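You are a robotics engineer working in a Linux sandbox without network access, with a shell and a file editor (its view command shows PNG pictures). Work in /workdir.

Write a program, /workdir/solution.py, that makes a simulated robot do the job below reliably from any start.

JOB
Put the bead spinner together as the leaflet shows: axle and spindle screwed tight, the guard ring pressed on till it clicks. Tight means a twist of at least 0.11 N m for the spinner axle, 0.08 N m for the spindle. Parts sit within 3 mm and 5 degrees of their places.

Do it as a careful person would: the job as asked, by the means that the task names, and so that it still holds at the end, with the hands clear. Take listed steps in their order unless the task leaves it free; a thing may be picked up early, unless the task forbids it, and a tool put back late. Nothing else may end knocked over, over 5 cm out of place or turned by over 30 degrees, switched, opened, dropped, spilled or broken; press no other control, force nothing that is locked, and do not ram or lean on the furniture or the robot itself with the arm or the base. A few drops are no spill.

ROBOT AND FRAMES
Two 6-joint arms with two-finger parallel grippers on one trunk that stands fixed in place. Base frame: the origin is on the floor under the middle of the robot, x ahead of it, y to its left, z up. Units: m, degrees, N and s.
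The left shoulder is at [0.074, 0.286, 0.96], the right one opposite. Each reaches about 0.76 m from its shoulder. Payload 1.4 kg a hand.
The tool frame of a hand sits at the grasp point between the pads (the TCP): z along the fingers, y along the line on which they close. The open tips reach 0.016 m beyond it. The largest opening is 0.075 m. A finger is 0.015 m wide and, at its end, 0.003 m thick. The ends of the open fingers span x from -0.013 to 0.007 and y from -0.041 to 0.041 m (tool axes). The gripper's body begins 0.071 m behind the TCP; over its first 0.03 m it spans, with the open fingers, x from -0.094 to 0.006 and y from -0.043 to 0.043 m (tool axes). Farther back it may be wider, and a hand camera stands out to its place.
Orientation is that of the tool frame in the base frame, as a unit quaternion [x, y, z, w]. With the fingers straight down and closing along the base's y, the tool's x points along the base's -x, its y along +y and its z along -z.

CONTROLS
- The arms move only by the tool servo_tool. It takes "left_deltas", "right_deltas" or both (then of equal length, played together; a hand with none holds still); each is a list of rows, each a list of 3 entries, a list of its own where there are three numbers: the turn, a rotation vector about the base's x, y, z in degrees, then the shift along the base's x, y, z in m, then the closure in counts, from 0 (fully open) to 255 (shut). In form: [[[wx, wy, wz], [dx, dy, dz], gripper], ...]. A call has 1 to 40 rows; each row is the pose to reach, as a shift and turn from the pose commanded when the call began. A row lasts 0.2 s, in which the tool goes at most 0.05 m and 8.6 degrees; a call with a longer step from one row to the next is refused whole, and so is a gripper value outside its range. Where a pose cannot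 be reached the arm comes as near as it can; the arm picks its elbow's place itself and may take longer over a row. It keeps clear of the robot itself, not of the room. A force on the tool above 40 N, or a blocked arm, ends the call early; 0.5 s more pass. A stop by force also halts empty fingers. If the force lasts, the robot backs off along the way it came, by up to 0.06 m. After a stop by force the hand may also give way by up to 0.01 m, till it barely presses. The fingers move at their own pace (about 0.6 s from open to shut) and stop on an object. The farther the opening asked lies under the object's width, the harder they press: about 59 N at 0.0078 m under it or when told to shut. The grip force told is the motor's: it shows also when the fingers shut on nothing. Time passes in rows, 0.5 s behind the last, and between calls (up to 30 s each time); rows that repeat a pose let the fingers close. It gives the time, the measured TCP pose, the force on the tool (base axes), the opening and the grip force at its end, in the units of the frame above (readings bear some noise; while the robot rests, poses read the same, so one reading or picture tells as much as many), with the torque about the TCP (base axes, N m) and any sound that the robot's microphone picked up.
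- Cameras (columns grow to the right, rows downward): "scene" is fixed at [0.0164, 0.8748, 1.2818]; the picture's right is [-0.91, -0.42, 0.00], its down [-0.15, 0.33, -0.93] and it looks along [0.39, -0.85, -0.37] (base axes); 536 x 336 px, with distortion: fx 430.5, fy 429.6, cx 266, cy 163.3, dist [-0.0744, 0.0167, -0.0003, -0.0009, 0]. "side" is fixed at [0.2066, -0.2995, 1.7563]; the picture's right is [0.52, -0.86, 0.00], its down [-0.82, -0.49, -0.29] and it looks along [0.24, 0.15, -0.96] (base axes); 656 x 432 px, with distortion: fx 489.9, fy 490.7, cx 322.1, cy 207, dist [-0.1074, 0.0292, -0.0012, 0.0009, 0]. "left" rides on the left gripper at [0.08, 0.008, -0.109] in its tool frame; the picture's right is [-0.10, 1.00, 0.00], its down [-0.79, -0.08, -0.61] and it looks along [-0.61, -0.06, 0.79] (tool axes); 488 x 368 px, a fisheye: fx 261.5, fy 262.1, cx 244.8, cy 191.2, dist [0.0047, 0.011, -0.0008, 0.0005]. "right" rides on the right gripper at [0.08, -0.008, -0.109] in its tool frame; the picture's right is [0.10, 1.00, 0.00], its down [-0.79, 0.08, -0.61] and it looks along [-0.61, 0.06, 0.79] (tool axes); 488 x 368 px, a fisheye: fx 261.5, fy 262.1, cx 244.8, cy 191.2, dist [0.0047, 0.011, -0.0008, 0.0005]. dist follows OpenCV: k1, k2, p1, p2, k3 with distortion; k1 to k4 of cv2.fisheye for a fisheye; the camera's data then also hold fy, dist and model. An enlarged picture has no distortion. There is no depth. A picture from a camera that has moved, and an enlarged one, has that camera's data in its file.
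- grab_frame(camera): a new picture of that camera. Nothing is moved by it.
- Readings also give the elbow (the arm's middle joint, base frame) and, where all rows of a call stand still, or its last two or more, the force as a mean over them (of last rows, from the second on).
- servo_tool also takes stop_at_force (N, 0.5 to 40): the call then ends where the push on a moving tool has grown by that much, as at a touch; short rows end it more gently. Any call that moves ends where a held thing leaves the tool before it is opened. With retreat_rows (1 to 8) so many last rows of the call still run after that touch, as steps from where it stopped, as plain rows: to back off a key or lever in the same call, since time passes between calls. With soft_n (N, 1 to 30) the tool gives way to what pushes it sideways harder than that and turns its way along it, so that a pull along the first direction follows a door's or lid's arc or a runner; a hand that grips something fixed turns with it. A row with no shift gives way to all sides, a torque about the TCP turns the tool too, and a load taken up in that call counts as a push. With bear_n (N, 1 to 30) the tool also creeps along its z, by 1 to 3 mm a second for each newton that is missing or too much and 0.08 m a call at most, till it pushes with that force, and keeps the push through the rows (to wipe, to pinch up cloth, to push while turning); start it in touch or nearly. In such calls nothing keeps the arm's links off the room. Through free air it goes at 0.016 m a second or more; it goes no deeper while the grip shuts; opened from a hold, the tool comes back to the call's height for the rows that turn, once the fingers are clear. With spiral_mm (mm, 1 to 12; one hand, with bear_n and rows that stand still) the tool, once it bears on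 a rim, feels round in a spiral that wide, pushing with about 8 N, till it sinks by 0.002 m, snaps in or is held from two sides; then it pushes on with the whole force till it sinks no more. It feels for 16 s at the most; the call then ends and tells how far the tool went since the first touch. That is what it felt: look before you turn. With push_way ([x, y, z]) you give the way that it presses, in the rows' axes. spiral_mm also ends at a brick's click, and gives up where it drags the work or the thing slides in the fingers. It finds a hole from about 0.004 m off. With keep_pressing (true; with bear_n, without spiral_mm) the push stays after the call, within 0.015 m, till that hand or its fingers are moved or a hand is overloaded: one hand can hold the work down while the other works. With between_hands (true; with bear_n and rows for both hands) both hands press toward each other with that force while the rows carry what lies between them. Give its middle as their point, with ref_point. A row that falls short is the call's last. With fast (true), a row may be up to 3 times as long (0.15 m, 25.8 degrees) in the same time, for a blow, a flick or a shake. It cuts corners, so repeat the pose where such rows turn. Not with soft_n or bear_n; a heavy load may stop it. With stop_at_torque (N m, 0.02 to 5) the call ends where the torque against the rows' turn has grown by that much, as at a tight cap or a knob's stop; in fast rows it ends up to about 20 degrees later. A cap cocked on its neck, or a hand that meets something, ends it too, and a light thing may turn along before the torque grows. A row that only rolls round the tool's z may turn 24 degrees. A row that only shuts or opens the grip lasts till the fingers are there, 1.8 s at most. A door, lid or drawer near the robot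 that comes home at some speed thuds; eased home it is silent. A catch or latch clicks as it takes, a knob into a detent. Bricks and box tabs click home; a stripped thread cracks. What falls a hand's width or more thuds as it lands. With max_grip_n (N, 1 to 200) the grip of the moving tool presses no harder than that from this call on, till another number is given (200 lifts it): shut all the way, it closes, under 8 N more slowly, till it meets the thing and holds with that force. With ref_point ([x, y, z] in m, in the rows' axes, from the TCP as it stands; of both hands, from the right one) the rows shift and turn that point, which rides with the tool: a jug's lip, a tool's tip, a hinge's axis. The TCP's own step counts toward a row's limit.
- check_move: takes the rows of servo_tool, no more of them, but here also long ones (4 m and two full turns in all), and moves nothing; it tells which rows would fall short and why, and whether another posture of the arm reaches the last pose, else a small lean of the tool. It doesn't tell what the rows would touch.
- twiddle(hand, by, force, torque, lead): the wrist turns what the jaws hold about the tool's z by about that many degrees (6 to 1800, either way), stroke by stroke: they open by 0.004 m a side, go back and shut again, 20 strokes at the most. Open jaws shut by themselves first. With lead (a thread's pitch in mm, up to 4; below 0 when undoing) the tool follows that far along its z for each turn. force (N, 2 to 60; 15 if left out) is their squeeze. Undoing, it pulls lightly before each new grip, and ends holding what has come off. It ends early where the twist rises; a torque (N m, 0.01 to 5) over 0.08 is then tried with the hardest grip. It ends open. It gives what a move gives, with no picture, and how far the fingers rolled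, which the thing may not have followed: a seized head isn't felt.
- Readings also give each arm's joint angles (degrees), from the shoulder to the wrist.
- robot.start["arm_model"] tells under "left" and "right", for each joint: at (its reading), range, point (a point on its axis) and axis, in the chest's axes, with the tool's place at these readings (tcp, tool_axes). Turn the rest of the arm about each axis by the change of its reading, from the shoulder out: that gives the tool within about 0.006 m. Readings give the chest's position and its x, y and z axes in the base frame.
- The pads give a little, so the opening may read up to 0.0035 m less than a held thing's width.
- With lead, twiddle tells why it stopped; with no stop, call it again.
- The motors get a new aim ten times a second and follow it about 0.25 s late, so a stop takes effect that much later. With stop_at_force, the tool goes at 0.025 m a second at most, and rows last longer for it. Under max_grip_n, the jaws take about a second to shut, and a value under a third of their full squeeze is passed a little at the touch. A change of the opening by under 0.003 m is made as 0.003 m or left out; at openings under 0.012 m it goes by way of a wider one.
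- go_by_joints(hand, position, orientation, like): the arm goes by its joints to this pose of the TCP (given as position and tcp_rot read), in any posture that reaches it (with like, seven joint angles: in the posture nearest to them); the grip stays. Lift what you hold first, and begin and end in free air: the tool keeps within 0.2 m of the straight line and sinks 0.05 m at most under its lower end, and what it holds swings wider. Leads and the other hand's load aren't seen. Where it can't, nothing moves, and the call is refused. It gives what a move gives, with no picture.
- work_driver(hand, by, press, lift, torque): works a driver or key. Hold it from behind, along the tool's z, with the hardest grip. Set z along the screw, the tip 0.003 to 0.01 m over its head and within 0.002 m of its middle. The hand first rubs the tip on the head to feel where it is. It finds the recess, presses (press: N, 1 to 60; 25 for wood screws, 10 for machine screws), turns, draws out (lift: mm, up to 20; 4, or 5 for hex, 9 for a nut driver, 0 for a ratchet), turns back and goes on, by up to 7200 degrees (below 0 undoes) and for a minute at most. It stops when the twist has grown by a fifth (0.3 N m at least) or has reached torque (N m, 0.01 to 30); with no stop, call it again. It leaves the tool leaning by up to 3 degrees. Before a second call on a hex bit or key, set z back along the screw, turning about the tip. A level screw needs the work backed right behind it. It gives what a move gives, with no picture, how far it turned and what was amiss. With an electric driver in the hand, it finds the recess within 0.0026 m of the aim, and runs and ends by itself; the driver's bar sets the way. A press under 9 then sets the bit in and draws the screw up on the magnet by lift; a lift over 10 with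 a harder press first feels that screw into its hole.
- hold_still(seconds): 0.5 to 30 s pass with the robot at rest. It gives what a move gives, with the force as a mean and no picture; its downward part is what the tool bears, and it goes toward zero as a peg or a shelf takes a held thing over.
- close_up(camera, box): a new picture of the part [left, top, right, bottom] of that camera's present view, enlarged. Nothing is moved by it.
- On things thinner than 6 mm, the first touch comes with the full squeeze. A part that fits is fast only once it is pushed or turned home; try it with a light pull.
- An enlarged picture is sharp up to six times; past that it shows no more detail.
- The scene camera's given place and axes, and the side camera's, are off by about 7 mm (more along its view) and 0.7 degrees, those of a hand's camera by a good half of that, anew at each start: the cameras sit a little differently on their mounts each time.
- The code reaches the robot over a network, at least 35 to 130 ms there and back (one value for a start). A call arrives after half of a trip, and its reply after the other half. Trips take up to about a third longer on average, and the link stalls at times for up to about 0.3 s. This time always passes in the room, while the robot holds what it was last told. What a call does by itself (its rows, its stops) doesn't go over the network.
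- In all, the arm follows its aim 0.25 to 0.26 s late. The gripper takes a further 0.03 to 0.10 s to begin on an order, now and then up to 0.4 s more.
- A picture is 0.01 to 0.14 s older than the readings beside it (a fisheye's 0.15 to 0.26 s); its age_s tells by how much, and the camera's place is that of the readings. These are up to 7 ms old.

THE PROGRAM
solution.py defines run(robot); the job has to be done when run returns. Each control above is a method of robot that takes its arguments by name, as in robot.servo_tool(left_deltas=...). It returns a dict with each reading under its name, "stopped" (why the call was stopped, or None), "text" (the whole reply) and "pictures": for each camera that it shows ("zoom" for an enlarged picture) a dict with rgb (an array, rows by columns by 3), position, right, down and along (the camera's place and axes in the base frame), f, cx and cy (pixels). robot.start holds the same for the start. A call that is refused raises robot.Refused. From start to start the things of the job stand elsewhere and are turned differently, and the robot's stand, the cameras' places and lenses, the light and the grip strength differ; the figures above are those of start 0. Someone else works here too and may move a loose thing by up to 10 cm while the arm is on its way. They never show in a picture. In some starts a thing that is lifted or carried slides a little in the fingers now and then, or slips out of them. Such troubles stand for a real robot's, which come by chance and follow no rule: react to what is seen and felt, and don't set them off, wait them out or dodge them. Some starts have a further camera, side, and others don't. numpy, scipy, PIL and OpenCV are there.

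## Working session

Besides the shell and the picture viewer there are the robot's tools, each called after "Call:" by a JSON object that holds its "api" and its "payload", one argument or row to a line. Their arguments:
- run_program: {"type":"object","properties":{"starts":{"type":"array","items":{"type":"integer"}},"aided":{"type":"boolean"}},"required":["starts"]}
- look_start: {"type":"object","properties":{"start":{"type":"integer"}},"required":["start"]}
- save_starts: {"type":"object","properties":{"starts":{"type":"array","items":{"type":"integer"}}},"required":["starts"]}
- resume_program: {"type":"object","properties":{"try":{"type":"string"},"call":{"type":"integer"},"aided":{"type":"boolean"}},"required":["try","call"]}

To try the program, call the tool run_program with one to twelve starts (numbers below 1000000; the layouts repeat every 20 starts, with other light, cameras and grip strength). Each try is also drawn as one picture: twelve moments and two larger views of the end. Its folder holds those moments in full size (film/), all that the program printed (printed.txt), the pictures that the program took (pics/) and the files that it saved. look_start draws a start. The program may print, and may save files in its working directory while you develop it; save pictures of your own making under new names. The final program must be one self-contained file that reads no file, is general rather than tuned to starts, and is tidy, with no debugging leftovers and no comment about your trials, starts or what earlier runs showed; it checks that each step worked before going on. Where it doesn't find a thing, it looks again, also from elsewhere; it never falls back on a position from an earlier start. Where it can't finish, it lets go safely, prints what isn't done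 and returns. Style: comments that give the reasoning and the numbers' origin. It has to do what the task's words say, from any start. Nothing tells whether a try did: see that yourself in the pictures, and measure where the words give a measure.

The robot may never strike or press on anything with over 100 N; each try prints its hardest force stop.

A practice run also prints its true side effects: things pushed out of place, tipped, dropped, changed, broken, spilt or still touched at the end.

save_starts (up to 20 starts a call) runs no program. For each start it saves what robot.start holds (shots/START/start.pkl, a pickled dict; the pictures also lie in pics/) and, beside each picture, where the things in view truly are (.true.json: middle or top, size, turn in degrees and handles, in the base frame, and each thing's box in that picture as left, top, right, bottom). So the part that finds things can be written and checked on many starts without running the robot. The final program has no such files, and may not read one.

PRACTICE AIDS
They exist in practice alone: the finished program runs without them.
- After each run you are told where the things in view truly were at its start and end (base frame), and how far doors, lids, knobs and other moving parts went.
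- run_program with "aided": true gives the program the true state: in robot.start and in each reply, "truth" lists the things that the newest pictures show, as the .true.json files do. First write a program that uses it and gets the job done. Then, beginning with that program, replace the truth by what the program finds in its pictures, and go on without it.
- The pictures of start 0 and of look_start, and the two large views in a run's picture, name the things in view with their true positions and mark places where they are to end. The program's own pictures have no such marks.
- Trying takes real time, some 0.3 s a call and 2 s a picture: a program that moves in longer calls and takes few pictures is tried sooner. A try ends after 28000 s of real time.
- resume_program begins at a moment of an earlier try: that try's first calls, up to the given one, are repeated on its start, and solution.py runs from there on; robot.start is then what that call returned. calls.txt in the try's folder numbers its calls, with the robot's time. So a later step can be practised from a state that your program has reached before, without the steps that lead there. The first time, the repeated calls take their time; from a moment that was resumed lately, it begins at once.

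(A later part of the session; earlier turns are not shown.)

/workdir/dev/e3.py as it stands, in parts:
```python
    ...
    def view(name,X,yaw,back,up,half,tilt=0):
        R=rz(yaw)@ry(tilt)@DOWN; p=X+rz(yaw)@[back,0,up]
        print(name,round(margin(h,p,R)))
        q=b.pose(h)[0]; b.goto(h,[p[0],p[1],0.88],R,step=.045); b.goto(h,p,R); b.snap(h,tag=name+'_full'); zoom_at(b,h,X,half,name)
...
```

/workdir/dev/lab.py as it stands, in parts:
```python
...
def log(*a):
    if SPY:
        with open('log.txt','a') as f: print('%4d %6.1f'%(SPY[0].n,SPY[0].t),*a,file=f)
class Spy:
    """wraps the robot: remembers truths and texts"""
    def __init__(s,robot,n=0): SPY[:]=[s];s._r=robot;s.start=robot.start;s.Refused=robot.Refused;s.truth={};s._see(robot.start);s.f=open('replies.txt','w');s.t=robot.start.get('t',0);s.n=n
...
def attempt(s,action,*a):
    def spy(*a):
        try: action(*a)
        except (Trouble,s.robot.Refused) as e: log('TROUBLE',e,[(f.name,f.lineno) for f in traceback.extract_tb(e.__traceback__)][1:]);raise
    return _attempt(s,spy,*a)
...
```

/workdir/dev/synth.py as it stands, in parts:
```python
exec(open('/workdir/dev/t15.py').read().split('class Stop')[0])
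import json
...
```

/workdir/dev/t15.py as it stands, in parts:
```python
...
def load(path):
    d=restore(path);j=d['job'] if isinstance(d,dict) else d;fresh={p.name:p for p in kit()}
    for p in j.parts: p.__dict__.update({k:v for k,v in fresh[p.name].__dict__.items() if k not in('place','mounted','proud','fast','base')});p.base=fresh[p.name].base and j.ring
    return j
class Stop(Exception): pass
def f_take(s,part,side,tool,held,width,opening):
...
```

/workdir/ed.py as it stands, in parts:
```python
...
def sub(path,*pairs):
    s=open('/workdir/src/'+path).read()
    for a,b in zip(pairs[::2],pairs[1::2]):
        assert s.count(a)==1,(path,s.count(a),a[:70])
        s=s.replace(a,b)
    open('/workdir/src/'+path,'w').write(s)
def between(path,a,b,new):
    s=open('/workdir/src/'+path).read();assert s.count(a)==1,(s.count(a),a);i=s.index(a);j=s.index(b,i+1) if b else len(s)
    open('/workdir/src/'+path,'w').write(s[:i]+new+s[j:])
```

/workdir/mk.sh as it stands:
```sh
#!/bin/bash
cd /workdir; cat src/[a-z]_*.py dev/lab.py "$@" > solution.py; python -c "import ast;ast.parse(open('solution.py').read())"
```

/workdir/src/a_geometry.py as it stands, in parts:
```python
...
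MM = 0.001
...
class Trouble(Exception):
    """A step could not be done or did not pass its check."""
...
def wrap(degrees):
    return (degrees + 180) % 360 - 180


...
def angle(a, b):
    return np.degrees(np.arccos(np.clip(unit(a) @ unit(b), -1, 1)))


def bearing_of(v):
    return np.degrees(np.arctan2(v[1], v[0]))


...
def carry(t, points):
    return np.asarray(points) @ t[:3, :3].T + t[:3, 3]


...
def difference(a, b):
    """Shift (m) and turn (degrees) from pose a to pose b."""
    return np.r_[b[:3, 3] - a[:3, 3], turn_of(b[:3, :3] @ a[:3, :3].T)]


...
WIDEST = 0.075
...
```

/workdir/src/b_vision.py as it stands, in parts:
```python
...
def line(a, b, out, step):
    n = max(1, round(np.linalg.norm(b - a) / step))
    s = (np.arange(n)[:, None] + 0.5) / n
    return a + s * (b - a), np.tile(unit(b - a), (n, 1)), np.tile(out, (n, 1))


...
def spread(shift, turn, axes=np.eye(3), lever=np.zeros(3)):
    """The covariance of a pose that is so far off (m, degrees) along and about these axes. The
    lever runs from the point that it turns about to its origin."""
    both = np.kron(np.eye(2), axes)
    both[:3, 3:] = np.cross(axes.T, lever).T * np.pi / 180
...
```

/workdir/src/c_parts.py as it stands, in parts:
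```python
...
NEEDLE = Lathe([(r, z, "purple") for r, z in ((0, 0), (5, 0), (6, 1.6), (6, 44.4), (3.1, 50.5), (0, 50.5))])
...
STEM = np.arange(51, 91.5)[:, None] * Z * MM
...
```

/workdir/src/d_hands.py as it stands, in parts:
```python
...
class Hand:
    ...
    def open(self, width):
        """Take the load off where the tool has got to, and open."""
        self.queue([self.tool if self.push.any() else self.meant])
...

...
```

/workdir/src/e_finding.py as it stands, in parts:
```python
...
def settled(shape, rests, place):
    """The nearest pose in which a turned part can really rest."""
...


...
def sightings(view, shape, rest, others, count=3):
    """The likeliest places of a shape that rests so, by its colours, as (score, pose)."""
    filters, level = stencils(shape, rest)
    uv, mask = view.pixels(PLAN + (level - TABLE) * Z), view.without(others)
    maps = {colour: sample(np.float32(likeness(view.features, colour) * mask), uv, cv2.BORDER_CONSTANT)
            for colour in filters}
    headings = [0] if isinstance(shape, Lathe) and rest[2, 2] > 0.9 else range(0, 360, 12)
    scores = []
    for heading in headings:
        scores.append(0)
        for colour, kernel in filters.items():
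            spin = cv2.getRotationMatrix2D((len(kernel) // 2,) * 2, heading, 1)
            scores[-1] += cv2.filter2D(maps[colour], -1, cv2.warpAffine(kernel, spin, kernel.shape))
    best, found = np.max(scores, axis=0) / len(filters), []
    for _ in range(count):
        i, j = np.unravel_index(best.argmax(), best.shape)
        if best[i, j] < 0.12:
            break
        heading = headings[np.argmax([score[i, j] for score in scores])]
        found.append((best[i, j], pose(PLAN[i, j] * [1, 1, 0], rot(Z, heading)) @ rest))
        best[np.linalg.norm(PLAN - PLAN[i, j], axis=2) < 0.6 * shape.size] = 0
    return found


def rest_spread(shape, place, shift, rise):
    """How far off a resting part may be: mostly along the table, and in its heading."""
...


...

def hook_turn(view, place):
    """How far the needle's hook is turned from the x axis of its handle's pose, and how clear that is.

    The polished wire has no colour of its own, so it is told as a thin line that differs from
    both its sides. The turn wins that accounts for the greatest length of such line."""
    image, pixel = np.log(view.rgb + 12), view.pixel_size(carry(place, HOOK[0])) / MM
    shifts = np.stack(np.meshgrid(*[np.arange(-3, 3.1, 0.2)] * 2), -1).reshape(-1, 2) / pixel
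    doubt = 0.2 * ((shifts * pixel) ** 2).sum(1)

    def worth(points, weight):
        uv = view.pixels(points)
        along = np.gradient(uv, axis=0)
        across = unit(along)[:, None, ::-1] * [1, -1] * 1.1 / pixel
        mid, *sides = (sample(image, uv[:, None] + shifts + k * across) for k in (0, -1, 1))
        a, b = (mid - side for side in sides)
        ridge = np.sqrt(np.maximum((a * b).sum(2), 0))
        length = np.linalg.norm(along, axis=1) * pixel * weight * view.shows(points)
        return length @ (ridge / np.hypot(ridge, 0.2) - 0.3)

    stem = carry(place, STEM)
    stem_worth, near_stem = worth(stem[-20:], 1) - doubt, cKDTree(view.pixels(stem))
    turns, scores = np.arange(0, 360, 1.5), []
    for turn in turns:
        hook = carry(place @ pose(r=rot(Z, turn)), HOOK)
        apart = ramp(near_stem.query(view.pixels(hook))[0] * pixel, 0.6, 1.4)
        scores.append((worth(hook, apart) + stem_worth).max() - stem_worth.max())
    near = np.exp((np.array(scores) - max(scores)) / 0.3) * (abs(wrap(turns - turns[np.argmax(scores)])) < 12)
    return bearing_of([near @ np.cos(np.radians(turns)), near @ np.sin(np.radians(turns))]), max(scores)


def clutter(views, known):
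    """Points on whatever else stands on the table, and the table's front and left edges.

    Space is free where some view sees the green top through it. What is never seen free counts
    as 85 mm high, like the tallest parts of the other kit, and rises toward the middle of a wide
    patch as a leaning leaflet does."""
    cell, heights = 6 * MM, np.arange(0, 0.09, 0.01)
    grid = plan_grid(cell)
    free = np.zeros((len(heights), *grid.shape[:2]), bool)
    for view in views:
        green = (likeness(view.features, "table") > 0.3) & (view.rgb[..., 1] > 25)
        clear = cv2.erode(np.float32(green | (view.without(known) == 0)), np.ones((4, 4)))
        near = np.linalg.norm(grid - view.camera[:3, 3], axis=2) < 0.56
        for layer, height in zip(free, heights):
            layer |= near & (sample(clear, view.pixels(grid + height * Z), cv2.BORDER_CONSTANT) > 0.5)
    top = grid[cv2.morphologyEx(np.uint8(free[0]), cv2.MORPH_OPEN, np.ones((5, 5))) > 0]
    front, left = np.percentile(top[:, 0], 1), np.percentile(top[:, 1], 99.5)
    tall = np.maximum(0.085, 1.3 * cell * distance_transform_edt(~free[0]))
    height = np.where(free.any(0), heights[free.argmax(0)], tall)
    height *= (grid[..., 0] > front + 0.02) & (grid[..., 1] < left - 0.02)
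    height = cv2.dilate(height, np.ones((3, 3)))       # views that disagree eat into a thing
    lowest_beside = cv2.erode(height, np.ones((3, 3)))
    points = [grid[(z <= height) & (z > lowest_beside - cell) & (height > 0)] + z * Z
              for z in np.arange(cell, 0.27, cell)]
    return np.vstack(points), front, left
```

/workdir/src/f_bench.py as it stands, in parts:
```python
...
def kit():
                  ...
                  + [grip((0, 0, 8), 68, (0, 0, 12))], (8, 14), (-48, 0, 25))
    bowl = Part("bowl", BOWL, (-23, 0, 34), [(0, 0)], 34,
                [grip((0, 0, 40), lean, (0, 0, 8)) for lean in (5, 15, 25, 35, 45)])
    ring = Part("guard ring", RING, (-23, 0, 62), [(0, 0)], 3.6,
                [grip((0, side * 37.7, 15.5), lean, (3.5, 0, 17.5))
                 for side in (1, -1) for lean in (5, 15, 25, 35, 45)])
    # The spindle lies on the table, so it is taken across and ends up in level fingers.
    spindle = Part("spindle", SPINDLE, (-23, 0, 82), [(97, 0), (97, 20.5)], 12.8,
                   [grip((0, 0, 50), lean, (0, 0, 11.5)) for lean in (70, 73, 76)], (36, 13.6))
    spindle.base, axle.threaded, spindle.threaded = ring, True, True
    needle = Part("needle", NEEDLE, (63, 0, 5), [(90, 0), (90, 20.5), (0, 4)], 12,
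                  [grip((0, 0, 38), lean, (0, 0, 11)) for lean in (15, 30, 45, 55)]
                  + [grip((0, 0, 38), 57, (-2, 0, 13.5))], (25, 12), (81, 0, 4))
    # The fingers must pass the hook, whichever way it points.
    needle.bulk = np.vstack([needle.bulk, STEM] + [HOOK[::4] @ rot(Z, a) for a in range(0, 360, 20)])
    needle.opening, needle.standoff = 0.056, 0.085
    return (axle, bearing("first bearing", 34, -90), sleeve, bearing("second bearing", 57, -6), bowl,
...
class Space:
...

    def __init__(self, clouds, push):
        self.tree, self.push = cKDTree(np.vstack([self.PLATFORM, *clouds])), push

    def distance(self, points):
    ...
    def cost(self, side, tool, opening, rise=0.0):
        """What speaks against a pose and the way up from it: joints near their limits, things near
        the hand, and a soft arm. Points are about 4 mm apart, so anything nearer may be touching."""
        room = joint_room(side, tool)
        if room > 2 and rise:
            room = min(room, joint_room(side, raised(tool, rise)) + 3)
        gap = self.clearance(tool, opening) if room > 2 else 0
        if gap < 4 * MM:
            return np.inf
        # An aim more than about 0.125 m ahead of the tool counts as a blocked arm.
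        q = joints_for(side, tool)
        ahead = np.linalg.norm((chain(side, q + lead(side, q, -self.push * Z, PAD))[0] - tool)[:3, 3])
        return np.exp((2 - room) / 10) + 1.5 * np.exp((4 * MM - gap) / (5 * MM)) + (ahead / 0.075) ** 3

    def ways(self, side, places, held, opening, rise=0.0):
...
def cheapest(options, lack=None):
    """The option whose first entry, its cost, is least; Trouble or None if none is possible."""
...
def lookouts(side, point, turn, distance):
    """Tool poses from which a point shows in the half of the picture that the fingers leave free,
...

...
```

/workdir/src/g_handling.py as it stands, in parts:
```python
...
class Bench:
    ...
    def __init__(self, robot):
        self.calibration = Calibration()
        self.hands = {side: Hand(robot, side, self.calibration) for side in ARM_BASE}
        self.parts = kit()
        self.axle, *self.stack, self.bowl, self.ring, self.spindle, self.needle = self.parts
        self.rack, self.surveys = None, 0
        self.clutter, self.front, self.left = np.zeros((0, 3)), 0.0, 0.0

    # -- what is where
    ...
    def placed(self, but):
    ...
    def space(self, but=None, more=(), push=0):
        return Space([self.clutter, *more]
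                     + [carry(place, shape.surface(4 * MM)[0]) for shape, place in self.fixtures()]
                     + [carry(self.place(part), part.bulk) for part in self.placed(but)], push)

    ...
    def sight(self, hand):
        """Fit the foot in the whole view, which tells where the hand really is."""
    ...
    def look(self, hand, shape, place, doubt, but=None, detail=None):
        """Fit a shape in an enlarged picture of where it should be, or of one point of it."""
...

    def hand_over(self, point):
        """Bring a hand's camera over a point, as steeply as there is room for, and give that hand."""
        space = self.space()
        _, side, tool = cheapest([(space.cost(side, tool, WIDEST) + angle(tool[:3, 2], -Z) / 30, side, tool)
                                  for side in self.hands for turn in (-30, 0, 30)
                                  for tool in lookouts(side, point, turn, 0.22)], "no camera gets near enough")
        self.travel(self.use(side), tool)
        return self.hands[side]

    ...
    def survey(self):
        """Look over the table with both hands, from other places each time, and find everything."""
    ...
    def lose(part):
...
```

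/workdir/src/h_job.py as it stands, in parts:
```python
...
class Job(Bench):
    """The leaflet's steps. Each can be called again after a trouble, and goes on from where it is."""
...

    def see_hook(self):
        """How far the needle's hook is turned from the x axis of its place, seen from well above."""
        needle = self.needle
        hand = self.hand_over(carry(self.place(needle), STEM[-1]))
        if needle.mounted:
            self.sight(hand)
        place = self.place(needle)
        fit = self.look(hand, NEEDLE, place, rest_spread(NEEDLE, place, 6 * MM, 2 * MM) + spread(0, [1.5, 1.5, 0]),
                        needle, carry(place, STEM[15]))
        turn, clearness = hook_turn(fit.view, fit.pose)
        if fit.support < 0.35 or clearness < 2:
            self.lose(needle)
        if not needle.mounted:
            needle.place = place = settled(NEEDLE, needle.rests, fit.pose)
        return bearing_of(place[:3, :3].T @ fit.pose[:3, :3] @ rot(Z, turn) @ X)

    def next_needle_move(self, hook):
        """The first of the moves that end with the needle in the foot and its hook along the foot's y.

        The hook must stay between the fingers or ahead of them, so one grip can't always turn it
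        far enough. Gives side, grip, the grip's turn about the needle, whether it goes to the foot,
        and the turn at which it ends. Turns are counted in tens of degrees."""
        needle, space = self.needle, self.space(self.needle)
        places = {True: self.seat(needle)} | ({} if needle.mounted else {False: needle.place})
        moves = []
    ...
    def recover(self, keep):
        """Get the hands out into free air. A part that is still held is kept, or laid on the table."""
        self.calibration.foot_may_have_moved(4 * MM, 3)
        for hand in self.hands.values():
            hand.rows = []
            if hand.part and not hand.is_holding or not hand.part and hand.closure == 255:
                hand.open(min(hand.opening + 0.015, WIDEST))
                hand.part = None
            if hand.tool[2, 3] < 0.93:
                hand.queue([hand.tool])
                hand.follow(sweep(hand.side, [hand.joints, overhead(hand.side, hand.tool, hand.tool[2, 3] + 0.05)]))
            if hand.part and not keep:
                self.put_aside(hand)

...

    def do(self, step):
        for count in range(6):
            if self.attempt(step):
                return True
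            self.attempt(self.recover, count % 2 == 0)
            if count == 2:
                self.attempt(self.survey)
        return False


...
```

View /workdir/v/h.png

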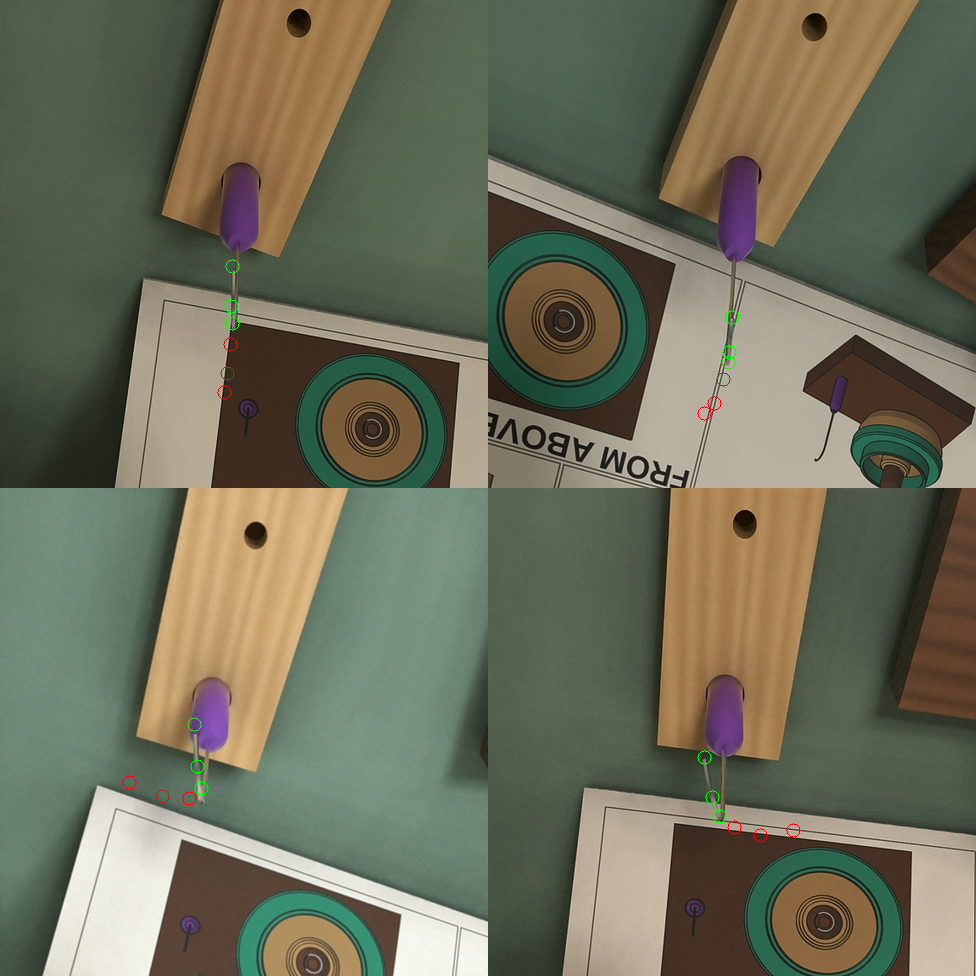

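```bash
cd /workdir; python - <<'E'
from ed import *
sub('e_finding.py','''def hook_turn(view, place):
    """How far the needle's hook is turned from the x axis of its handle's pose, and how clear that is.

    The polished wire has no colour of its own, so it is told as a thin line that differs from
    both its sides. The turn wins that accounts for the greatest length of such line."""
''','''HOOK_TURNS = np.arange(0, 360, 1.5)


def hook_scores(view, place):
    """For each turn of the needle's hook from the x axis of its handle's pose, the mm of wire that
    it accounts for. Polished wire has no colour of its own: it is a thin line unlike both its sides."""
''','''    turns, scores = np.arange(0, 360, 1.5), []
    for turn in turns:''','''    scores = []
    for turn in HOOK_TURNS:''')
between('e_finding.py','    near = np.exp((np.array(scores)','def clutter','''    return np.array(scores)


''')
sub('g_handling.py','''    def hand_over(self, point):
        """Bring a hand's camera over a point, as steeply as there is room for, and give that hand."""
        space = self.space()
        _, side, tool = cheapest([(space.cost(side, tool, WIDEST) + angle(tool[:3, 2], -Z) / 30, side, tool)
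                                  for side in self.hands for turn in (-30, 0, 30)
                                  for tool in lookouts(side, point, turn, 0.22)], "no camera gets near enough")
''','''    def hand_over(self, point, unlike=()):
        """Bring a hand's camera over a point, as steeply as there is room for and from another side
        than these earlier tool poses, and give that hand."""
        space = self.space()
        _, side, tool = cheapest(
            [(space.cost(side, tool, WIDEST) + angle(tool[:3, 2], -Z) / 30, side, tool)
             for side in self.hands for turn in range(-75, 76, 25) for tool in lookouts(side, point, turn, 0.22)
             if all(angle(tool[:3, 1], earlier[:3, 1]) > 45 for earlier in unlike)], "no camera gets near enough")
''','''for part in self.placed(but)], push)''','''for part in self.placed(but)], push, self.shunned)''',
'''        self.rack, self.surveys = None, 0
''','''        self.rack, self.surveys = None, 0
        self.shunned = []              # (side, tool pose) at which the present step has gone wrong
''')
sub('f_bench.py','''    def __init__(self, clouds, push):
        self.tree, self.push = cKDTree(np.vstack([self.PLATFORM, *clouds])), push
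''','''    def __init__(self, clouds, push, shunned):
        self.tree, self.push, self.shunned = cKDTree(np.vstack([self.PLATFORM, *clouds])), push, shunned
''','''        the hand, and a soft arm. Points''','''        the hand, a soft arm, and earlier failures. Points''',
'''        return np.exp((2 - room) / 10) + 1.5 * np.exp((4 * MM - gap) / (5 * MM)) + (ahead / 0.075) ** 3
''','''        failures = sum(side == arm and np.linalg.norm(difference(tool, there) / np.repeat([0.1, 25], 3)) < 1
                       for arm, there in self.shunned)
        return (np.exp((2 - room) / 10) + 1.5 * np.exp((4 * MM - gap) / (5 * MM)) + (ahead / 0.075) ** 3
                + 0.4 * failures)
''','(36, 13.6))','(44, 13.3))')
between('h_job.py','    def see_hook','    def next_needle_move','''    def see_hook(self):
        """How far the needle's hook is turned from the x axis of its place. The stem may hide it, and
        a printed line behind it may pass for wire, but neither happens from two sides at once."""
        needle, scores, tools = self.needle, 0, []
        while len(tools) < 3:
            hand = self.hand_over(carry(self.place(needle), STEM[-1]), tools)
            tools.append(hand.meant)
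            if needle.mounted:
                self.sight(hand)
            place = self.place(needle)
            doubt = rest_spread(NEEDLE, place, 6 * MM, 2 * MM) + spread(0, [1.5, 1.5, 0])
            fit = self.look(hand, NEEDLE, place, doubt, needle, carry(place, STEM[15]))
            if fit.support < 0.35:
                self.lose(needle)
            if not needle.mounted:
                needle.place = settled(NEEDLE, needle.rests, fit.pose)
            scores = scores + hook_scores(fit.view, fit.pose)
            best = HOOK_TURNS[scores.argmax()]
            off = wrap(HOOK_TURNS - best)
            if len(tools) > 1 and scores.max() > max(2, scores[abs(off) > 25].max() + 4):
                return best + np.average(off, weights=np.exp((scores - scores.max()) / 0.4) * (abs(off) < 12))
        raise Trouble("the needle's hook is not to be seen")

''')
sub('h_job.py','''            if hand.tool[2, 3] < 0.93:
''','''            if hand.tool[2, 3] < 0.93:
                self.shunned.append((hand.side, hand.tool))
''','''    def do(self, step):
''','''    def do(self, step):
        self.shunned = []
''')
s=open('dev/lab.py').read()
s+='''_hs=hook_scores
def hook_scores(view,place):
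    r=_hs(view,place);b=HOOK_TURNS[r.argmax()];log('hookview',b,round(r.max(),1),round(r[abs(wrap(HOOK_TURNS-b))>25].max(),1),'hd',round(bearing_of(view.tool[:3,1])-90));return r
'''
open('dev/lab.py','w').write(s)
s=open('dev/t15.py').read().replace("    return j\n","    j.shunned=[]\n    return j\n",1);open('dev/t15.py','w').write(s)
E
cat > dev/z5.py <<'E'

def run(robot):
    job=Job(Spy(robot));job.survey();job.attempt(job.see_hook)
    for hand in job.hands.values(): job.attempt(job.park,hand)
E
./mk.sh dev/z5.py
```

```text
(no output)
```

Call:
{"api": "run_program", "payload": {
  "starts": [1,2,3,12,7,8,15,16],
  "aided": true
}}

```text
start 1: the program ran to its end; ended at 66 s after 21 calls; force stops 0; side effects: none; picture: runs/048_start1/film.png
truly, at the start (base frame, m): spinner foot middle [0.51, -0.037, 0.75], turned -86.0 degrees; ball bearing middle [0.461, -0.223, 0.768], turned 81.0 degrees; ball bearing middle [0.378, -0.21, 0.768], turned 81.0 degrees; spacer sleeve middle [0.419, -0.216, 0.773], turned 81.0 degrees; spinner bowl middle [0.519, 0.178, 0.77], turned 93.0 degrees; beading needle middle [0.547, -0.238, 0.796], turned 101.0 degrees; spinner axle middle [0.395, 0.003, 0.753], turned 45.0 degrees; guard ring middle [0.392, 0.118, 0.752], turned 91.0 degrees; spindle middle [0.367, -0.086, 0.75], turned -90.0 degrees; brake cheek middle [0.408, -0.495, 0.774], turned -87.0 degrees; brake cheek middle [0.408, -0.415, 0.774], turned -93.0 degrees; seed bead dish middle [0.383, -0.62, 0.753], turned 90.0 degrees; plain cheek middle [0.478, -0.495, 0.771], turned -94.0 degrees; plain cheek middle [0.478, -0.415, 0.771], turned -86.0 degrees; coil bridge middle [0.553, -0.485, 0.779], turned -3.0 degrees; coil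 bridge middle [0.553, -0.375, 0.779], turned 3.0 degrees
truly, at the end (base frame, m): spinner foot middle [0.51, -0.037, 0.75], turned -86.0 degrees; ball bearing middle [0.461, -0.223, 0.768], turned 81.0 degrees; ball bearing middle [0.378, -0.21, 0.768], turned 81.0 degrees; spacer sleeve middle [0.419, -0.216, 0.773], turned 81.0 degrees; spinner bowl middle [0.519, 0.178, 0.77], turned 93.0 degrees; beading needle middle [0.547, -0.238, 0.796], turned 101.0 degrees; spinner axle middle [0.395, 0.003, 0.753], turned 45.0 degrees; guard ring middle [0.392, 0.118, 0.752], turned 91.0 degrees; spindle middle [0.367, -0.086, 0.75], turned -90.0 degrees; brake cheek middle [0.408, -0.415, 0.774], turned -93.0 degrees; brake cheek middle [0.408, -0.495, 0.774], turned -87.0 degrees; plain cheek middle [0.478, -0.415, 0.771], turned -86.0 degrees; plain cheek middle [0.478, -0.495, 0.771], turned -94.0 degrees; seed bead dish middle [0.383, -0.62, 0.753], turned 90.0 degrees; peg block middle [0.467, -0.224, 0.755], turned -99.0 degrees; coil bridge middle [0.553, -0.375, 0.779], turned 3.0 degrees

start 2: the program ran to its end; ended at 73 s after 21 calls; force stops 0; side effects: none; picture: runs/048_start2/film.png
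truly, at the start (base frame, m): spinner foot middle [0.369, -0.037, 0.75], turned -72.0 degrees; ball bearing middle [0.358, -0.206, 0.768], turned 94.0 degrees; ball bearing middle [0.274, -0.211, 0.768], turned 94.0 degrees; spacer sleeve middle [0.316, -0.209, 0.773], turned 94.0 degrees; spinner bowl middle [0.431, 0.178, 0.77], turned 86.0 degrees; beading needle middle [0.445, -0.203, 0.796], turned 114.0 degrees; spinner axle middle [0.324, -0.274, 0.753], turned 11.0 degrees; guard ring middle [0.287, 0.155, 0.752], turned 90.0 degrees; spindle middle [0.237, -0.042, 0.75], turned 90.0 degrees; peg block middle [0.364, -0.206, 0.755], turned -86.0 degrees; brake cheek middle [0.308, -0.415, 0.774], turned -93.0 degrees; coil bridge middle [0.453, -0.375, 0.779], turned 3.0 degrees; plain cheek middle [0.378, -0.415, 0.771], turned -86.0 degrees; brake cheek middle [0.308, -0.495, 0.774], turned -87.0 degrees; plain cheek middle [0.378, -0.495, 0.771], turned -94.0 degrees; coil bridge middle [0.453, -0.485, 0.779], turned -3.0 degrees
truly, at the end (base frame, m): spinner foot middle [0.369, -0.037, 0.75], turned -72.0 degrees; ball bearing middle [0.358, -0.206, 0.768], turned 94.0 degrees; ball bearing middle [0.274, -0.211, 0.768], turned 94.0 degrees; spacer sleeve middle [0.316, -0.209, 0.773], turned 94.0 degrees; spinner bowl middle [0.431, 0.178, 0.77], turned 86.0 degrees; beading needle middle [0.445, -0.203, 0.796], turned 114.0 degrees; spinner axle middle [0.324, -0.274, 0.753], turned 11.0 degrees; guard ring middle [0.287, 0.155, 0.752], turned 90.0 degrees; spindle middle [0.237, -0.042, 0.75], turned 90.0 degrees; brake cheek middle [0.308, -0.415, 0.774], turned -93.0 degrees; brake cheek middle [0.308, -0.495, 0.774], turned -87.0 degrees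; plain cheek middle [0.378, -0.415, 0.771], turned -86.0 degrees; plain cheek middle [0.378, -0.495, 0.771], turned -94.0 degrees; coil bridge middle [0.453, -0.375, 0.779], turned 3.0 degrees; seed bead dish middle [0.283, -0.62, 0.753], turned 90.0 degrees; coil bridge middle [0.453, -0.485, 0.779], turned -3.0 degrees

start 3: the program ran to its end; ended at 66 s after 21 calls; force stops 0; side effects: none; picture: runs/048_start3/film.png
truly, at the start (base frame, m): spinner foot middle [0.446, -0.145, 0.75], turned -85.0 degrees; ball bearing middle [0.412, -0.28, 0.768], turned 90.0 degrees; ball bearing middle [0.328, -0.28, 0.768], turned 90.0 degrees; spacer sleeve middle [0.37, -0.28, 0.773], turned 90.0 degrees; spinner bowl middle [0.483, 0.038, 0.77], turned 89.0 degrees; beading needle middle [0.499, -0.282, 0.796], turned 110.0 degrees; spinner axle middle [0.291, -0.169, 0.753], turned -137.0 degrees; guard ring middle [0.339, 0.061, 0.752], turned 100.0 degrees; spindle middle [0.367, -0.385, 0.75], turned -109.0 degrees; brake cheek middle [0.358, -0.515, 0.774], turned -93.0 degrees; peg block middle [0.418, -0.28, 0.755], turned -90.0 degrees; plain cheek middle [0.428, -0.515, 0.771], turned -86.0 degrees; coil bridge middle [0.503, -0.475, 0.779], turned 3.0 degrees; brake cheek middle [0.358, -0.595, 0.774], turned -87.0 degrees; plain cheek middle [0.428, -0.595, 0.771], turned -94.0 degrees; coil bridge middle [0.503, -0.585, 0.779], turned -3.0 degrees
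truly, at the end (base frame, m): spinner foot middle [0.446, -0.145, 0.75], turned -85.0 degrees; ball bearing middle [0.412, -0.28, 0.768], turned 90.0 degrees; ball bearing middle [0.328, -0.28, 0.768], turned 90.0 degrees; spacer sleeve middle [0.37, -0.28, 0.773], turned 90.0 degrees; spinner bowl middle [0.483, 0.038, 0.77], turned 89.0 degrees; beading needle middle [0.499, -0.282, 0.796], turned 110.0 degrees; spinner axle middle [0.291, -0.169, 0.753], turned -137.0 degrees; guard ring middle [0.339, 0.061, 0.752], turned 100.0 degrees; spindle middle [0.367, -0.385, 0.75], turned -109.0 degrees; brake cheek middle [0.358, -0.515, 0.774], turned -93.0 degrees; brake cheek middle [0.358, -0.595, 0.774], turned -87.0 degrees; plain cheek middle [0.428, -0.515, 0.771], turned -86.0 degrees; peg block middle [0.418, -0.28, 0.755], turned -90.0 degrees; plain cheek middle [0.428, -0.595, 0.771], turned -94.0 degrees; coil bridge middle [0.503, -0.475, 0.779], turned 3.0 degrees; coil bridge middle [0.503, -0.585, 0.779], turned -3.0 degrees

start 12: the program ran to its end; ended at 66 s after 21 calls; force stops 0; side effects: none; picture: runs/048_start12/film.png
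truly, at the start (base frame, m): spinner foot middle [0.568, 0.029, 0.75], turned -93.0 degrees; ball bearing middle [0.514, -0.125, 0.768], turned 90.0 degrees; ball bearing middle [0.43, -0.124, 0.768], turned 90.0 degrees; spacer sleeve middle [0.472, -0.125, 0.773], turned 90.0 degrees; spinner bowl middle [0.461, 0.235, 0.77], turned -180.0 degrees; beading needle middle [0.601, -0.128, 0.796], turned 110.0 degrees; spinner axle middle [0.48, -0.21, 0.753], turned 72.0 degrees; guard ring middle [0.423, 0.091, 0.752], turned -77.0 degrees; spindle middle [0.413, -0.042, 0.75], turned -162.0 degrees; peg block middle [0.52, -0.125, 0.755], turned -90.0 degrees; brake cheek middle [0.458, -0.365, 0.774], turned -93.0 degrees; plain cheek middle [0.528, -0.365, 0.771], turned -86.0 degrees; brake cheek middle [0.458, -0.445, 0.774], turned -87.0 degrees; coil bridge middle [0.603, -0.325, 0.779], turned 3.0 degrees; plain cheek middle [0.528, -0.445, 0.771], turned -94.0 degrees
truly, at the end (base frame, m): spinner foot middle [0.568, 0.029, 0.75], turned -93.0 degrees; ball bearing middle [0.514, -0.125, 0.768], turned 90.0 degrees; ball bearing middle [0.43, -0.124, 0.768], turned 90.0 degrees; spacer sleeve middle [0.472, -0.125, 0.773], turned 90.0 degrees; spinner bowl middle [0.461, 0.235, 0.77], turned -180.0 degrees; beading needle middle [0.601, -0.128, 0.796], turned 110.0 degrees; spinner axle middle [0.48, -0.21, 0.753], turned 72.0 degrees; guard ring middle [0.423, 0.091, 0.752], turned -77.0 degrees; spindle middle [0.413, -0.042, 0.75], turned -162.0 degrees; brake cheek middle [0.458, -0.445, 0.774], turned -87.0 degrees; brake cheek middle [0.458, -0.365, 0.774], turned -93.0 degrees; seed bead dish middle [0.433, -0.57, 0.753], turned 90.0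 degrees; plain cheek middle [0.528, -0.445, 0.771], turned -94.0 degrees; plain cheek middle [0.528, -0.365, 0.771], turned -86.0 degrees; coil bridge middle [0.603, -0.435, 0.779], turned -3.0 degrees; coil bridge middle [0.603, -0.325, 0.779], turned 3.0 degrees

start 7: the program ran to its end; ended at 69 s after 21 calls; force stops 0; side effects: none; picture: runs/048_start7/film.png
truly, at the start (base frame, m): spinner foot middle [0.512, 0.093, 0.75], turned 95.0 degrees; ball bearing middle [0.437, -0.064, 0.768], turned 84.0 degrees; ball bearing middle [0.354, -0.054, 0.768], turned 84.0 degrees; spacer sleeve middle [0.395, -0.059, 0.773], turned 84.0 degrees; spinner bowl middle [0.518, 0.249, 0.77], turned 91.0 degrees; beading needle middle [0.524, -0.076, 0.796], turned 104.0 degrees; spinner axle middle [0.373, -0.147, 0.753], turned 137.0 degrees; guard ring middle [0.372, 0.268, 0.752], turned -113.0 degrees; spindle middle [0.365, 0.063, 0.75], turned 177.0 degrees; brake cheek middle [0.408, -0.395, 0.774], turned -87.0 degrees; seed bead dish middle [0.383, -0.52, 0.753], turned 90.0 degrees; brake cheek middle [0.408, -0.315, 0.774], turned -93.0 degrees; plain cheek middle [0.478, -0.395, 0.771], turned -94.0 degrees; plain cheek middle [0.478, -0.315, 0.771], turned -86.0 degrees; peg block middle [0.443, -0.064, 0.755], turned -96.0 degrees; coil bridge middle [0.553, -0.385, 0.779], turned -3.0 degrees
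truly, at the end (base frame, m): spinner foot middle [0.512, 0.093, 0.75], turned 95.0 degrees; ball bearing middle [0.437, -0.064, 0.768], turned 84.0 degrees; ball bearing middle [0.354, -0.054, 0.768], turned 84.0 degrees; spacer sleeve middle [0.395, -0.059, 0.773], turned 84.0 degrees; spinner bowl middle [0.518, 0.249, 0.77], turned 91.0 degrees; beading needle middle [0.524, -0.076, 0.796], turned 104.0 degrees; spinner axle middle [0.373, -0.147, 0.753], turned 137.0 degrees; guard ring middle [0.372, 0.268, 0.752], turned -113.0 degrees; spindle middle [0.365, 0.063, 0.75], turned 177.0 degrees; brake cheek middle [0.408, -0.395, 0.774], turned -87.0 degrees; brake cheek middle [0.408, -0.315, 0.774], turned -93.0 degrees; seed bead dish middle [0.383, -0.52, 0.753], turned 90.0 degrees; plain cheek middle [0.478, -0.395, 0.771], turned -94.0 degrees; plain cheek middle [0.478, -0.315, 0.771], turned -86.0 degrees; coil bridge middle [0.553, -0.385, 0.779], turned -3.0 degrees; coil bridge middle [0.553, -0.275, 0.779], turned 3.0 degrees

start 8: the program ran to its end; ended at 70 s after 21 calls; force stops 0; side effects: none; picture: runs/048_start8/film.png
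truly, at the start (base frame, m): spinner foot middle [0.562, 0.007, 0.75], turned -93.0 degrees; ball bearing middle [0.511, -0.12, 0.768], turned 91.0 degrees; ball bearing middle [0.427, -0.121, 0.768], turned 91.0 degrees; spacer sleeve middle [0.469, -0.12, 0.773], turned 91.0 degrees; spinner bowl middle [0.577, 0.226, 0.77], turned 88.0 degrees; beading needle middle [0.599, -0.121, 0.796], turned 111.0 degrees; spinner axle middle [0.516, -0.21, 0.753], turned -39.0 degrees; guard ring middle [0.45, 0.169, 0.752], turned 89.0 degrees; spindle middle [0.428, 0.061, 0.75], turned 167.0 degrees; brake cheek middle [0.458, -0.445, 0.774], turned -87.0 degrees; brake cheek middle [0.458, -0.365, 0.774], turned -93.0 degrees; seed bead dish middle [0.433, -0.57, 0.753], turned 90.0 degrees; plain cheek middle [0.528, -0.445, 0.771], turned -94.0 degrees; plain cheek middle [0.528, -0.365, 0.771], turned -86.0 degrees; peg block middle [0.517, -0.12, 0.755], turned -89.0 degrees; coil bridge middle [0.603, -0.435, 0.779], turned -3.0 degrees
truly, at the end (base frame, m): spinner foot middle [0.562, 0.007, 0.75], turned -93.0 degrees; ball bearing middle [0.511, -0.12, 0.768], turned 91.0 degrees; ball bearing middle [0.427, -0.121, 0.768], turned 91.0 degrees; spacer sleeve middle [0.469, -0.12, 0.773], turned 91.0 degrees; spinner bowl middle [0.577, 0.226, 0.77], turned 88.0 degrees; beading needle middle [0.599, -0.121, 0.796], turned 111.0 degrees; spinner axle middle [0.516, -0.21, 0.753], turned -39.0 degrees; guard ring middle [0.45, 0.169, 0.752], turned 89.0 degrees; spindle middle [0.428, 0.061, 0.75], turned 167.0 degrees; brake cheek middle [0.458, -0.445, 0.774], turned -87.0 degrees; brake cheek middle [0.458, -0.365, 0.774], turned -93.0 degrees;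 seed bead dish middle [0.433, -0.57, 0.753], turned 90.0 degrees; plain cheek middle [0.528, -0.445, 0.771], turned -94.0 degrees; plain cheek middle [0.528, -0.365, 0.771], turned -86.0 degrees; coil bridge middle [0.603, -0.435, 0.779], turned -3.0 degrees; coil bridge middle [0.603, -0.325, 0.779], turned 3.0 degrees

start 15: the program ran to its end; ended at 68 s after 21 calls; force stops 0; side effects: none; picture: runs/048_start15/film.png
truly, at the start (base frame, m): spinner foot middle [0.556, -0.039, 0.75], turned -87.0 degrees; ball bearing middle [0.49, -0.178, 0.768], turned 85.0 degrees; ball bearing middle [0.407, -0.17, 0.768], turned 85.0 degrees; spacer sleeve middle [0.448, -0.174, 0.773], turned 85.0 degrees; spinner bowl middle [0.562, 0.131, 0.77], turned 91.0 degrees; beading needle middle [0.577, -0.188, 0.796], turned 105.0 degrees; spinner axle middle [0.411, -0.084, 0.753], turned 62.0 degrees; guard ring middle [0.418, 0.151, 0.752], turned 127.0 degrees; spindle middle [0.411, 0.015, 0.75], turned 110.0 degrees; peg block middle [0.496, -0.178, 0.755], turned -95.0 degrees; brake cheek middle [0.458, -0.415, 0.774], turned -93.0 degrees; plain cheek middle [0.528, -0.415, 0.771], turned -86.0 degrees; brake cheek middle [0.458, -0.495, 0.774], turned -87.0 degrees; coil bridge middle [0.603, -0.375, 0.779], turned 3.0 degrees; plain cheek middle [0.528, -0.495, 0.771], turned -94.0 degrees; coil bridge middle [0.603, -0.485, 0.779], turned -3.0 degrees
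truly, at the end (base frame, m): spinner foot middle [0.556, -0.039, 0.75], turned -87.0 degrees; ball bearing middle [0.49, -0.178, 0.768], turned 85.0 degrees; ball bearing middle [0.407, -0.17, 0.768], turned 85.0 degrees; spacer sleeve middle [0.448, -0.174, 0.773], turned 85.0 degrees; spinner bowl middle [0.562, 0.131, 0.77], turned 91.0 degrees; beading needle middle [0.577, -0.188, 0.796], turned 105.0 degrees; spinner axle middle [0.411, -0.084, 0.753], turned 62.0 degrees; guard ring middle [0.418, 0.151, 0.752], turned 127.0 degrees; spindle middle [0.411, 0.015, 0.75], turned 110.0 degrees; brake cheek middle [0.458, -0.415, 0.774], turned -93.0 degrees; brake cheek middle [0.458, -0.495, 0.774], turned -87.0 degrees; plain cheek middle [0.528, -0.415, 0.771], turned -86.0 degrees; seed bead dish middle [0.433, -0.62, 0.753], turned 90.0 degrees; plain cheek middle [0.528, -0.495, 0.771], turned -94.0 degrees; peg block middle [0.496, -0.178, 0.755], turned -95.0 degrees; coil bridge middle [0.603, -0.375, 0.779], turned 3.0 degrees

start 16: the program ran to its end; ended at 73 s after 21 calls; force stops 0; side effects: none; picture: runs/048_start16/film.png
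truly, at the start (base frame, m): spinner foot middle [0.419, 0.041, 0.75], turned -90.0 degrees; ball bearing middle [0.367, -0.168, 0.768], turned 76.0 degrees; ball bearing middle [0.286, -0.148, 0.768], turned 76.0 degrees; spacer sleeve middle [0.327, -0.158, 0.773], turned 76.0 degrees; spinner bowl middle [0.42, 0.214, 0.77], turned 91.0 degrees; beading needle middle [0.452, -0.191, 0.796], turned 96.0 degrees; spinner axle middle [0.256, -0.023, 0.753], turned -172.0 degrees; guard ring middle [0.262, 0.081, 0.752], turned 101.0 degrees; spindle middle [0.304, 0.217, 0.75], turned -172.0 degrees; peg block middle [0.373, -0.169, 0.755], turned -104.0 degrees; leaflet middle [0.599, 0.064, 0.873], turned -91.0 degrees; brake cheek middle [0.308, -0.365, 0.774], turned -93.0 degrees; coil bridge middle [0.453, -0.325, 0.779], turned 3.0 degrees; plain cheek middle [0.378, -0.365, 0.771], turned -86.0 degrees; brake cheek middle [0.308, -0.445, 0.774], turned -87.0 degrees; plain cheek middle [0.378, -0.445, 0.771], turned -94.0 degrees
truly, at the end (base frame, m): spinner foot middle [0.419, 0.041, 0.75], turned -90.0 degrees; ball bearing middle [0.367, -0.168, 0.768], turned 76.0 degrees; ball bearing middle [0.286, -0.148, 0.768], turned 76.0 degrees; spacer sleeve middle [0.327, -0.158, 0.773], turned 76.0 degrees; spinner bowl middle [0.42, 0.214, 0.77], turned 91.0 degrees; beading needle middle [0.452, -0.191, 0.796], turned 96.0 degrees; spinner axle middle [0.256, -0.023, 0.753], turned -172.0 degrees; guard ring middle [0.262, 0.081, 0.752], turned 101.0 degrees; spindle middle [0.304, 0.217, 0.75], turned -172.0 degrees; brake cheek middle [0.308, -0.445, 0.774], turned -87.0 degrees; brake cheek middle [0.308, -0.365, 0.774], turned -93.0 degrees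; plain cheek middle [0.378, -0.445, 0.771], turned -94.0 degrees; plain cheek middle [0.378, -0.365, 0.771], turned -86.0 degrees; seed bead dish middle [0.283, -0.57, 0.753], turned 90.0 degrees; coil bridge middle [0.453, -0.435, 0.779], turned -3.0 degrees; coil bridge middle [0.453, -0.325, 0.779], turned 3.0 degrees
```

```bash
cd /workdir; for d in runs/048_*; do echo $d; grep -E "hookview|HOOK|TROUBLE" $d/log.txt | cut -c6-90; done
```

```text
runs/048_start1
  57.3 hookview 6.0 7.7 2.7 hd 7
  61.3 hookview 190.5 13.0 7.4 hd 57
  61.3 HOOK 191.7 world -168.3 T:needle [0.547, -0.238] y101 t0 z0.744 T:r foot [0.51
runs/048_start12
  56.5 hookview 12.0 4.9 4.9 hd 18
  60.8 hookview 198.0 15.2 6.5 hd 67
  60.8 HOOK 195.0 world -165.0 T:needle [0.601, -0.128] y110 t0 z0.744 T:r foot [0.56
runs/048_start15
  59.0 hookview 111.0 6.2 5.1 hd 12
  63.0 hookview 195.0 15.4 5.7 hd 62
  63.0 HOOK 193.4 world -166.6 T:needle [0.577, -0.188] y105 t0 z0.744 T:r foot [0.55
runs/048_start16
  59.4 hookview 186.0 10.5 -0.6 hd -60
  66.6 hookview 183.0 9.1 0.1 hd 90
  66.6 HOOK 184.8 world -175.2 T:needle [0.452, -0.191] y96 t0 z0.744 T:r foot [0.419
runs/048_start2
  59.9 hookview 204.0 12.2 0.8 hd -60
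  66.9 hookview 202.5 11.3 0.3 hd 89
  66.9 HOOK 202.8 world -157.2 T:needle [0.445, -0.203] y114 t0 z0.744 T:r foot [0.36
runs/048_start3
  56.5 hookview 201.0 7.6 5.8 hd 3
  61.0 hookview 201.0 12.6 1.8 hd 53
  61.0 HOOK 200.8 world -159.2 T:needle [0.499, -0.282] y110 t0 z0.744 T:r foot [0.44
runs/048_start7
  59.1 hookview 193.5 10.1 7.4 hd 26
  63.2 hookview 193.5 16.5 5.7 hd 75
  63.2 HOOK 193.8 world -166.2 T:needle [0.524, -0.076] y104 t0 z0.744 T:r foot [0.51
runs/048_start8
  60.3 hookview 10.5 5.9 4.9 hd 19
  64.4 hookview 204.0 12.4 6.2 hd 68
  64.4 HOOK 203.3 world -156.7 T:needle [0.599, -0.121] y111 t0 z0.744 T:r foot [0.56
```

```bash
cd /workdir && cat mk.sh && cat dev/z1.py && wc -l src/*.py && ls runs | tail -20
```

```text
#!/bin/bash
cd /workdir; cat src/[a-z]_*.py dev/lab.py "$@" > solution.py; python -c "import ast;ast.parse(open('solution.py').read())"
def run(robot): drive(Job(Spy(robot)))
  172 src/a_geometry.py
  375 src/b_vision.py
   50 src/c_parts.py
  312 src/d_hands.py
  156 src/e_finding.py
  160 src/f_bench.py
  424 src/g_handling.py
  335 src/h_job.py
 1984 total
041_start7
042_start12
043_start12
044_start17
045_start17
046_start17
047_start1
047_start12
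047_start2
047_start3
047_start4
047_start6
048_start1
048_start12
048_start15
048_start16
048_start2
048_start3
048_start7
048_start8
```

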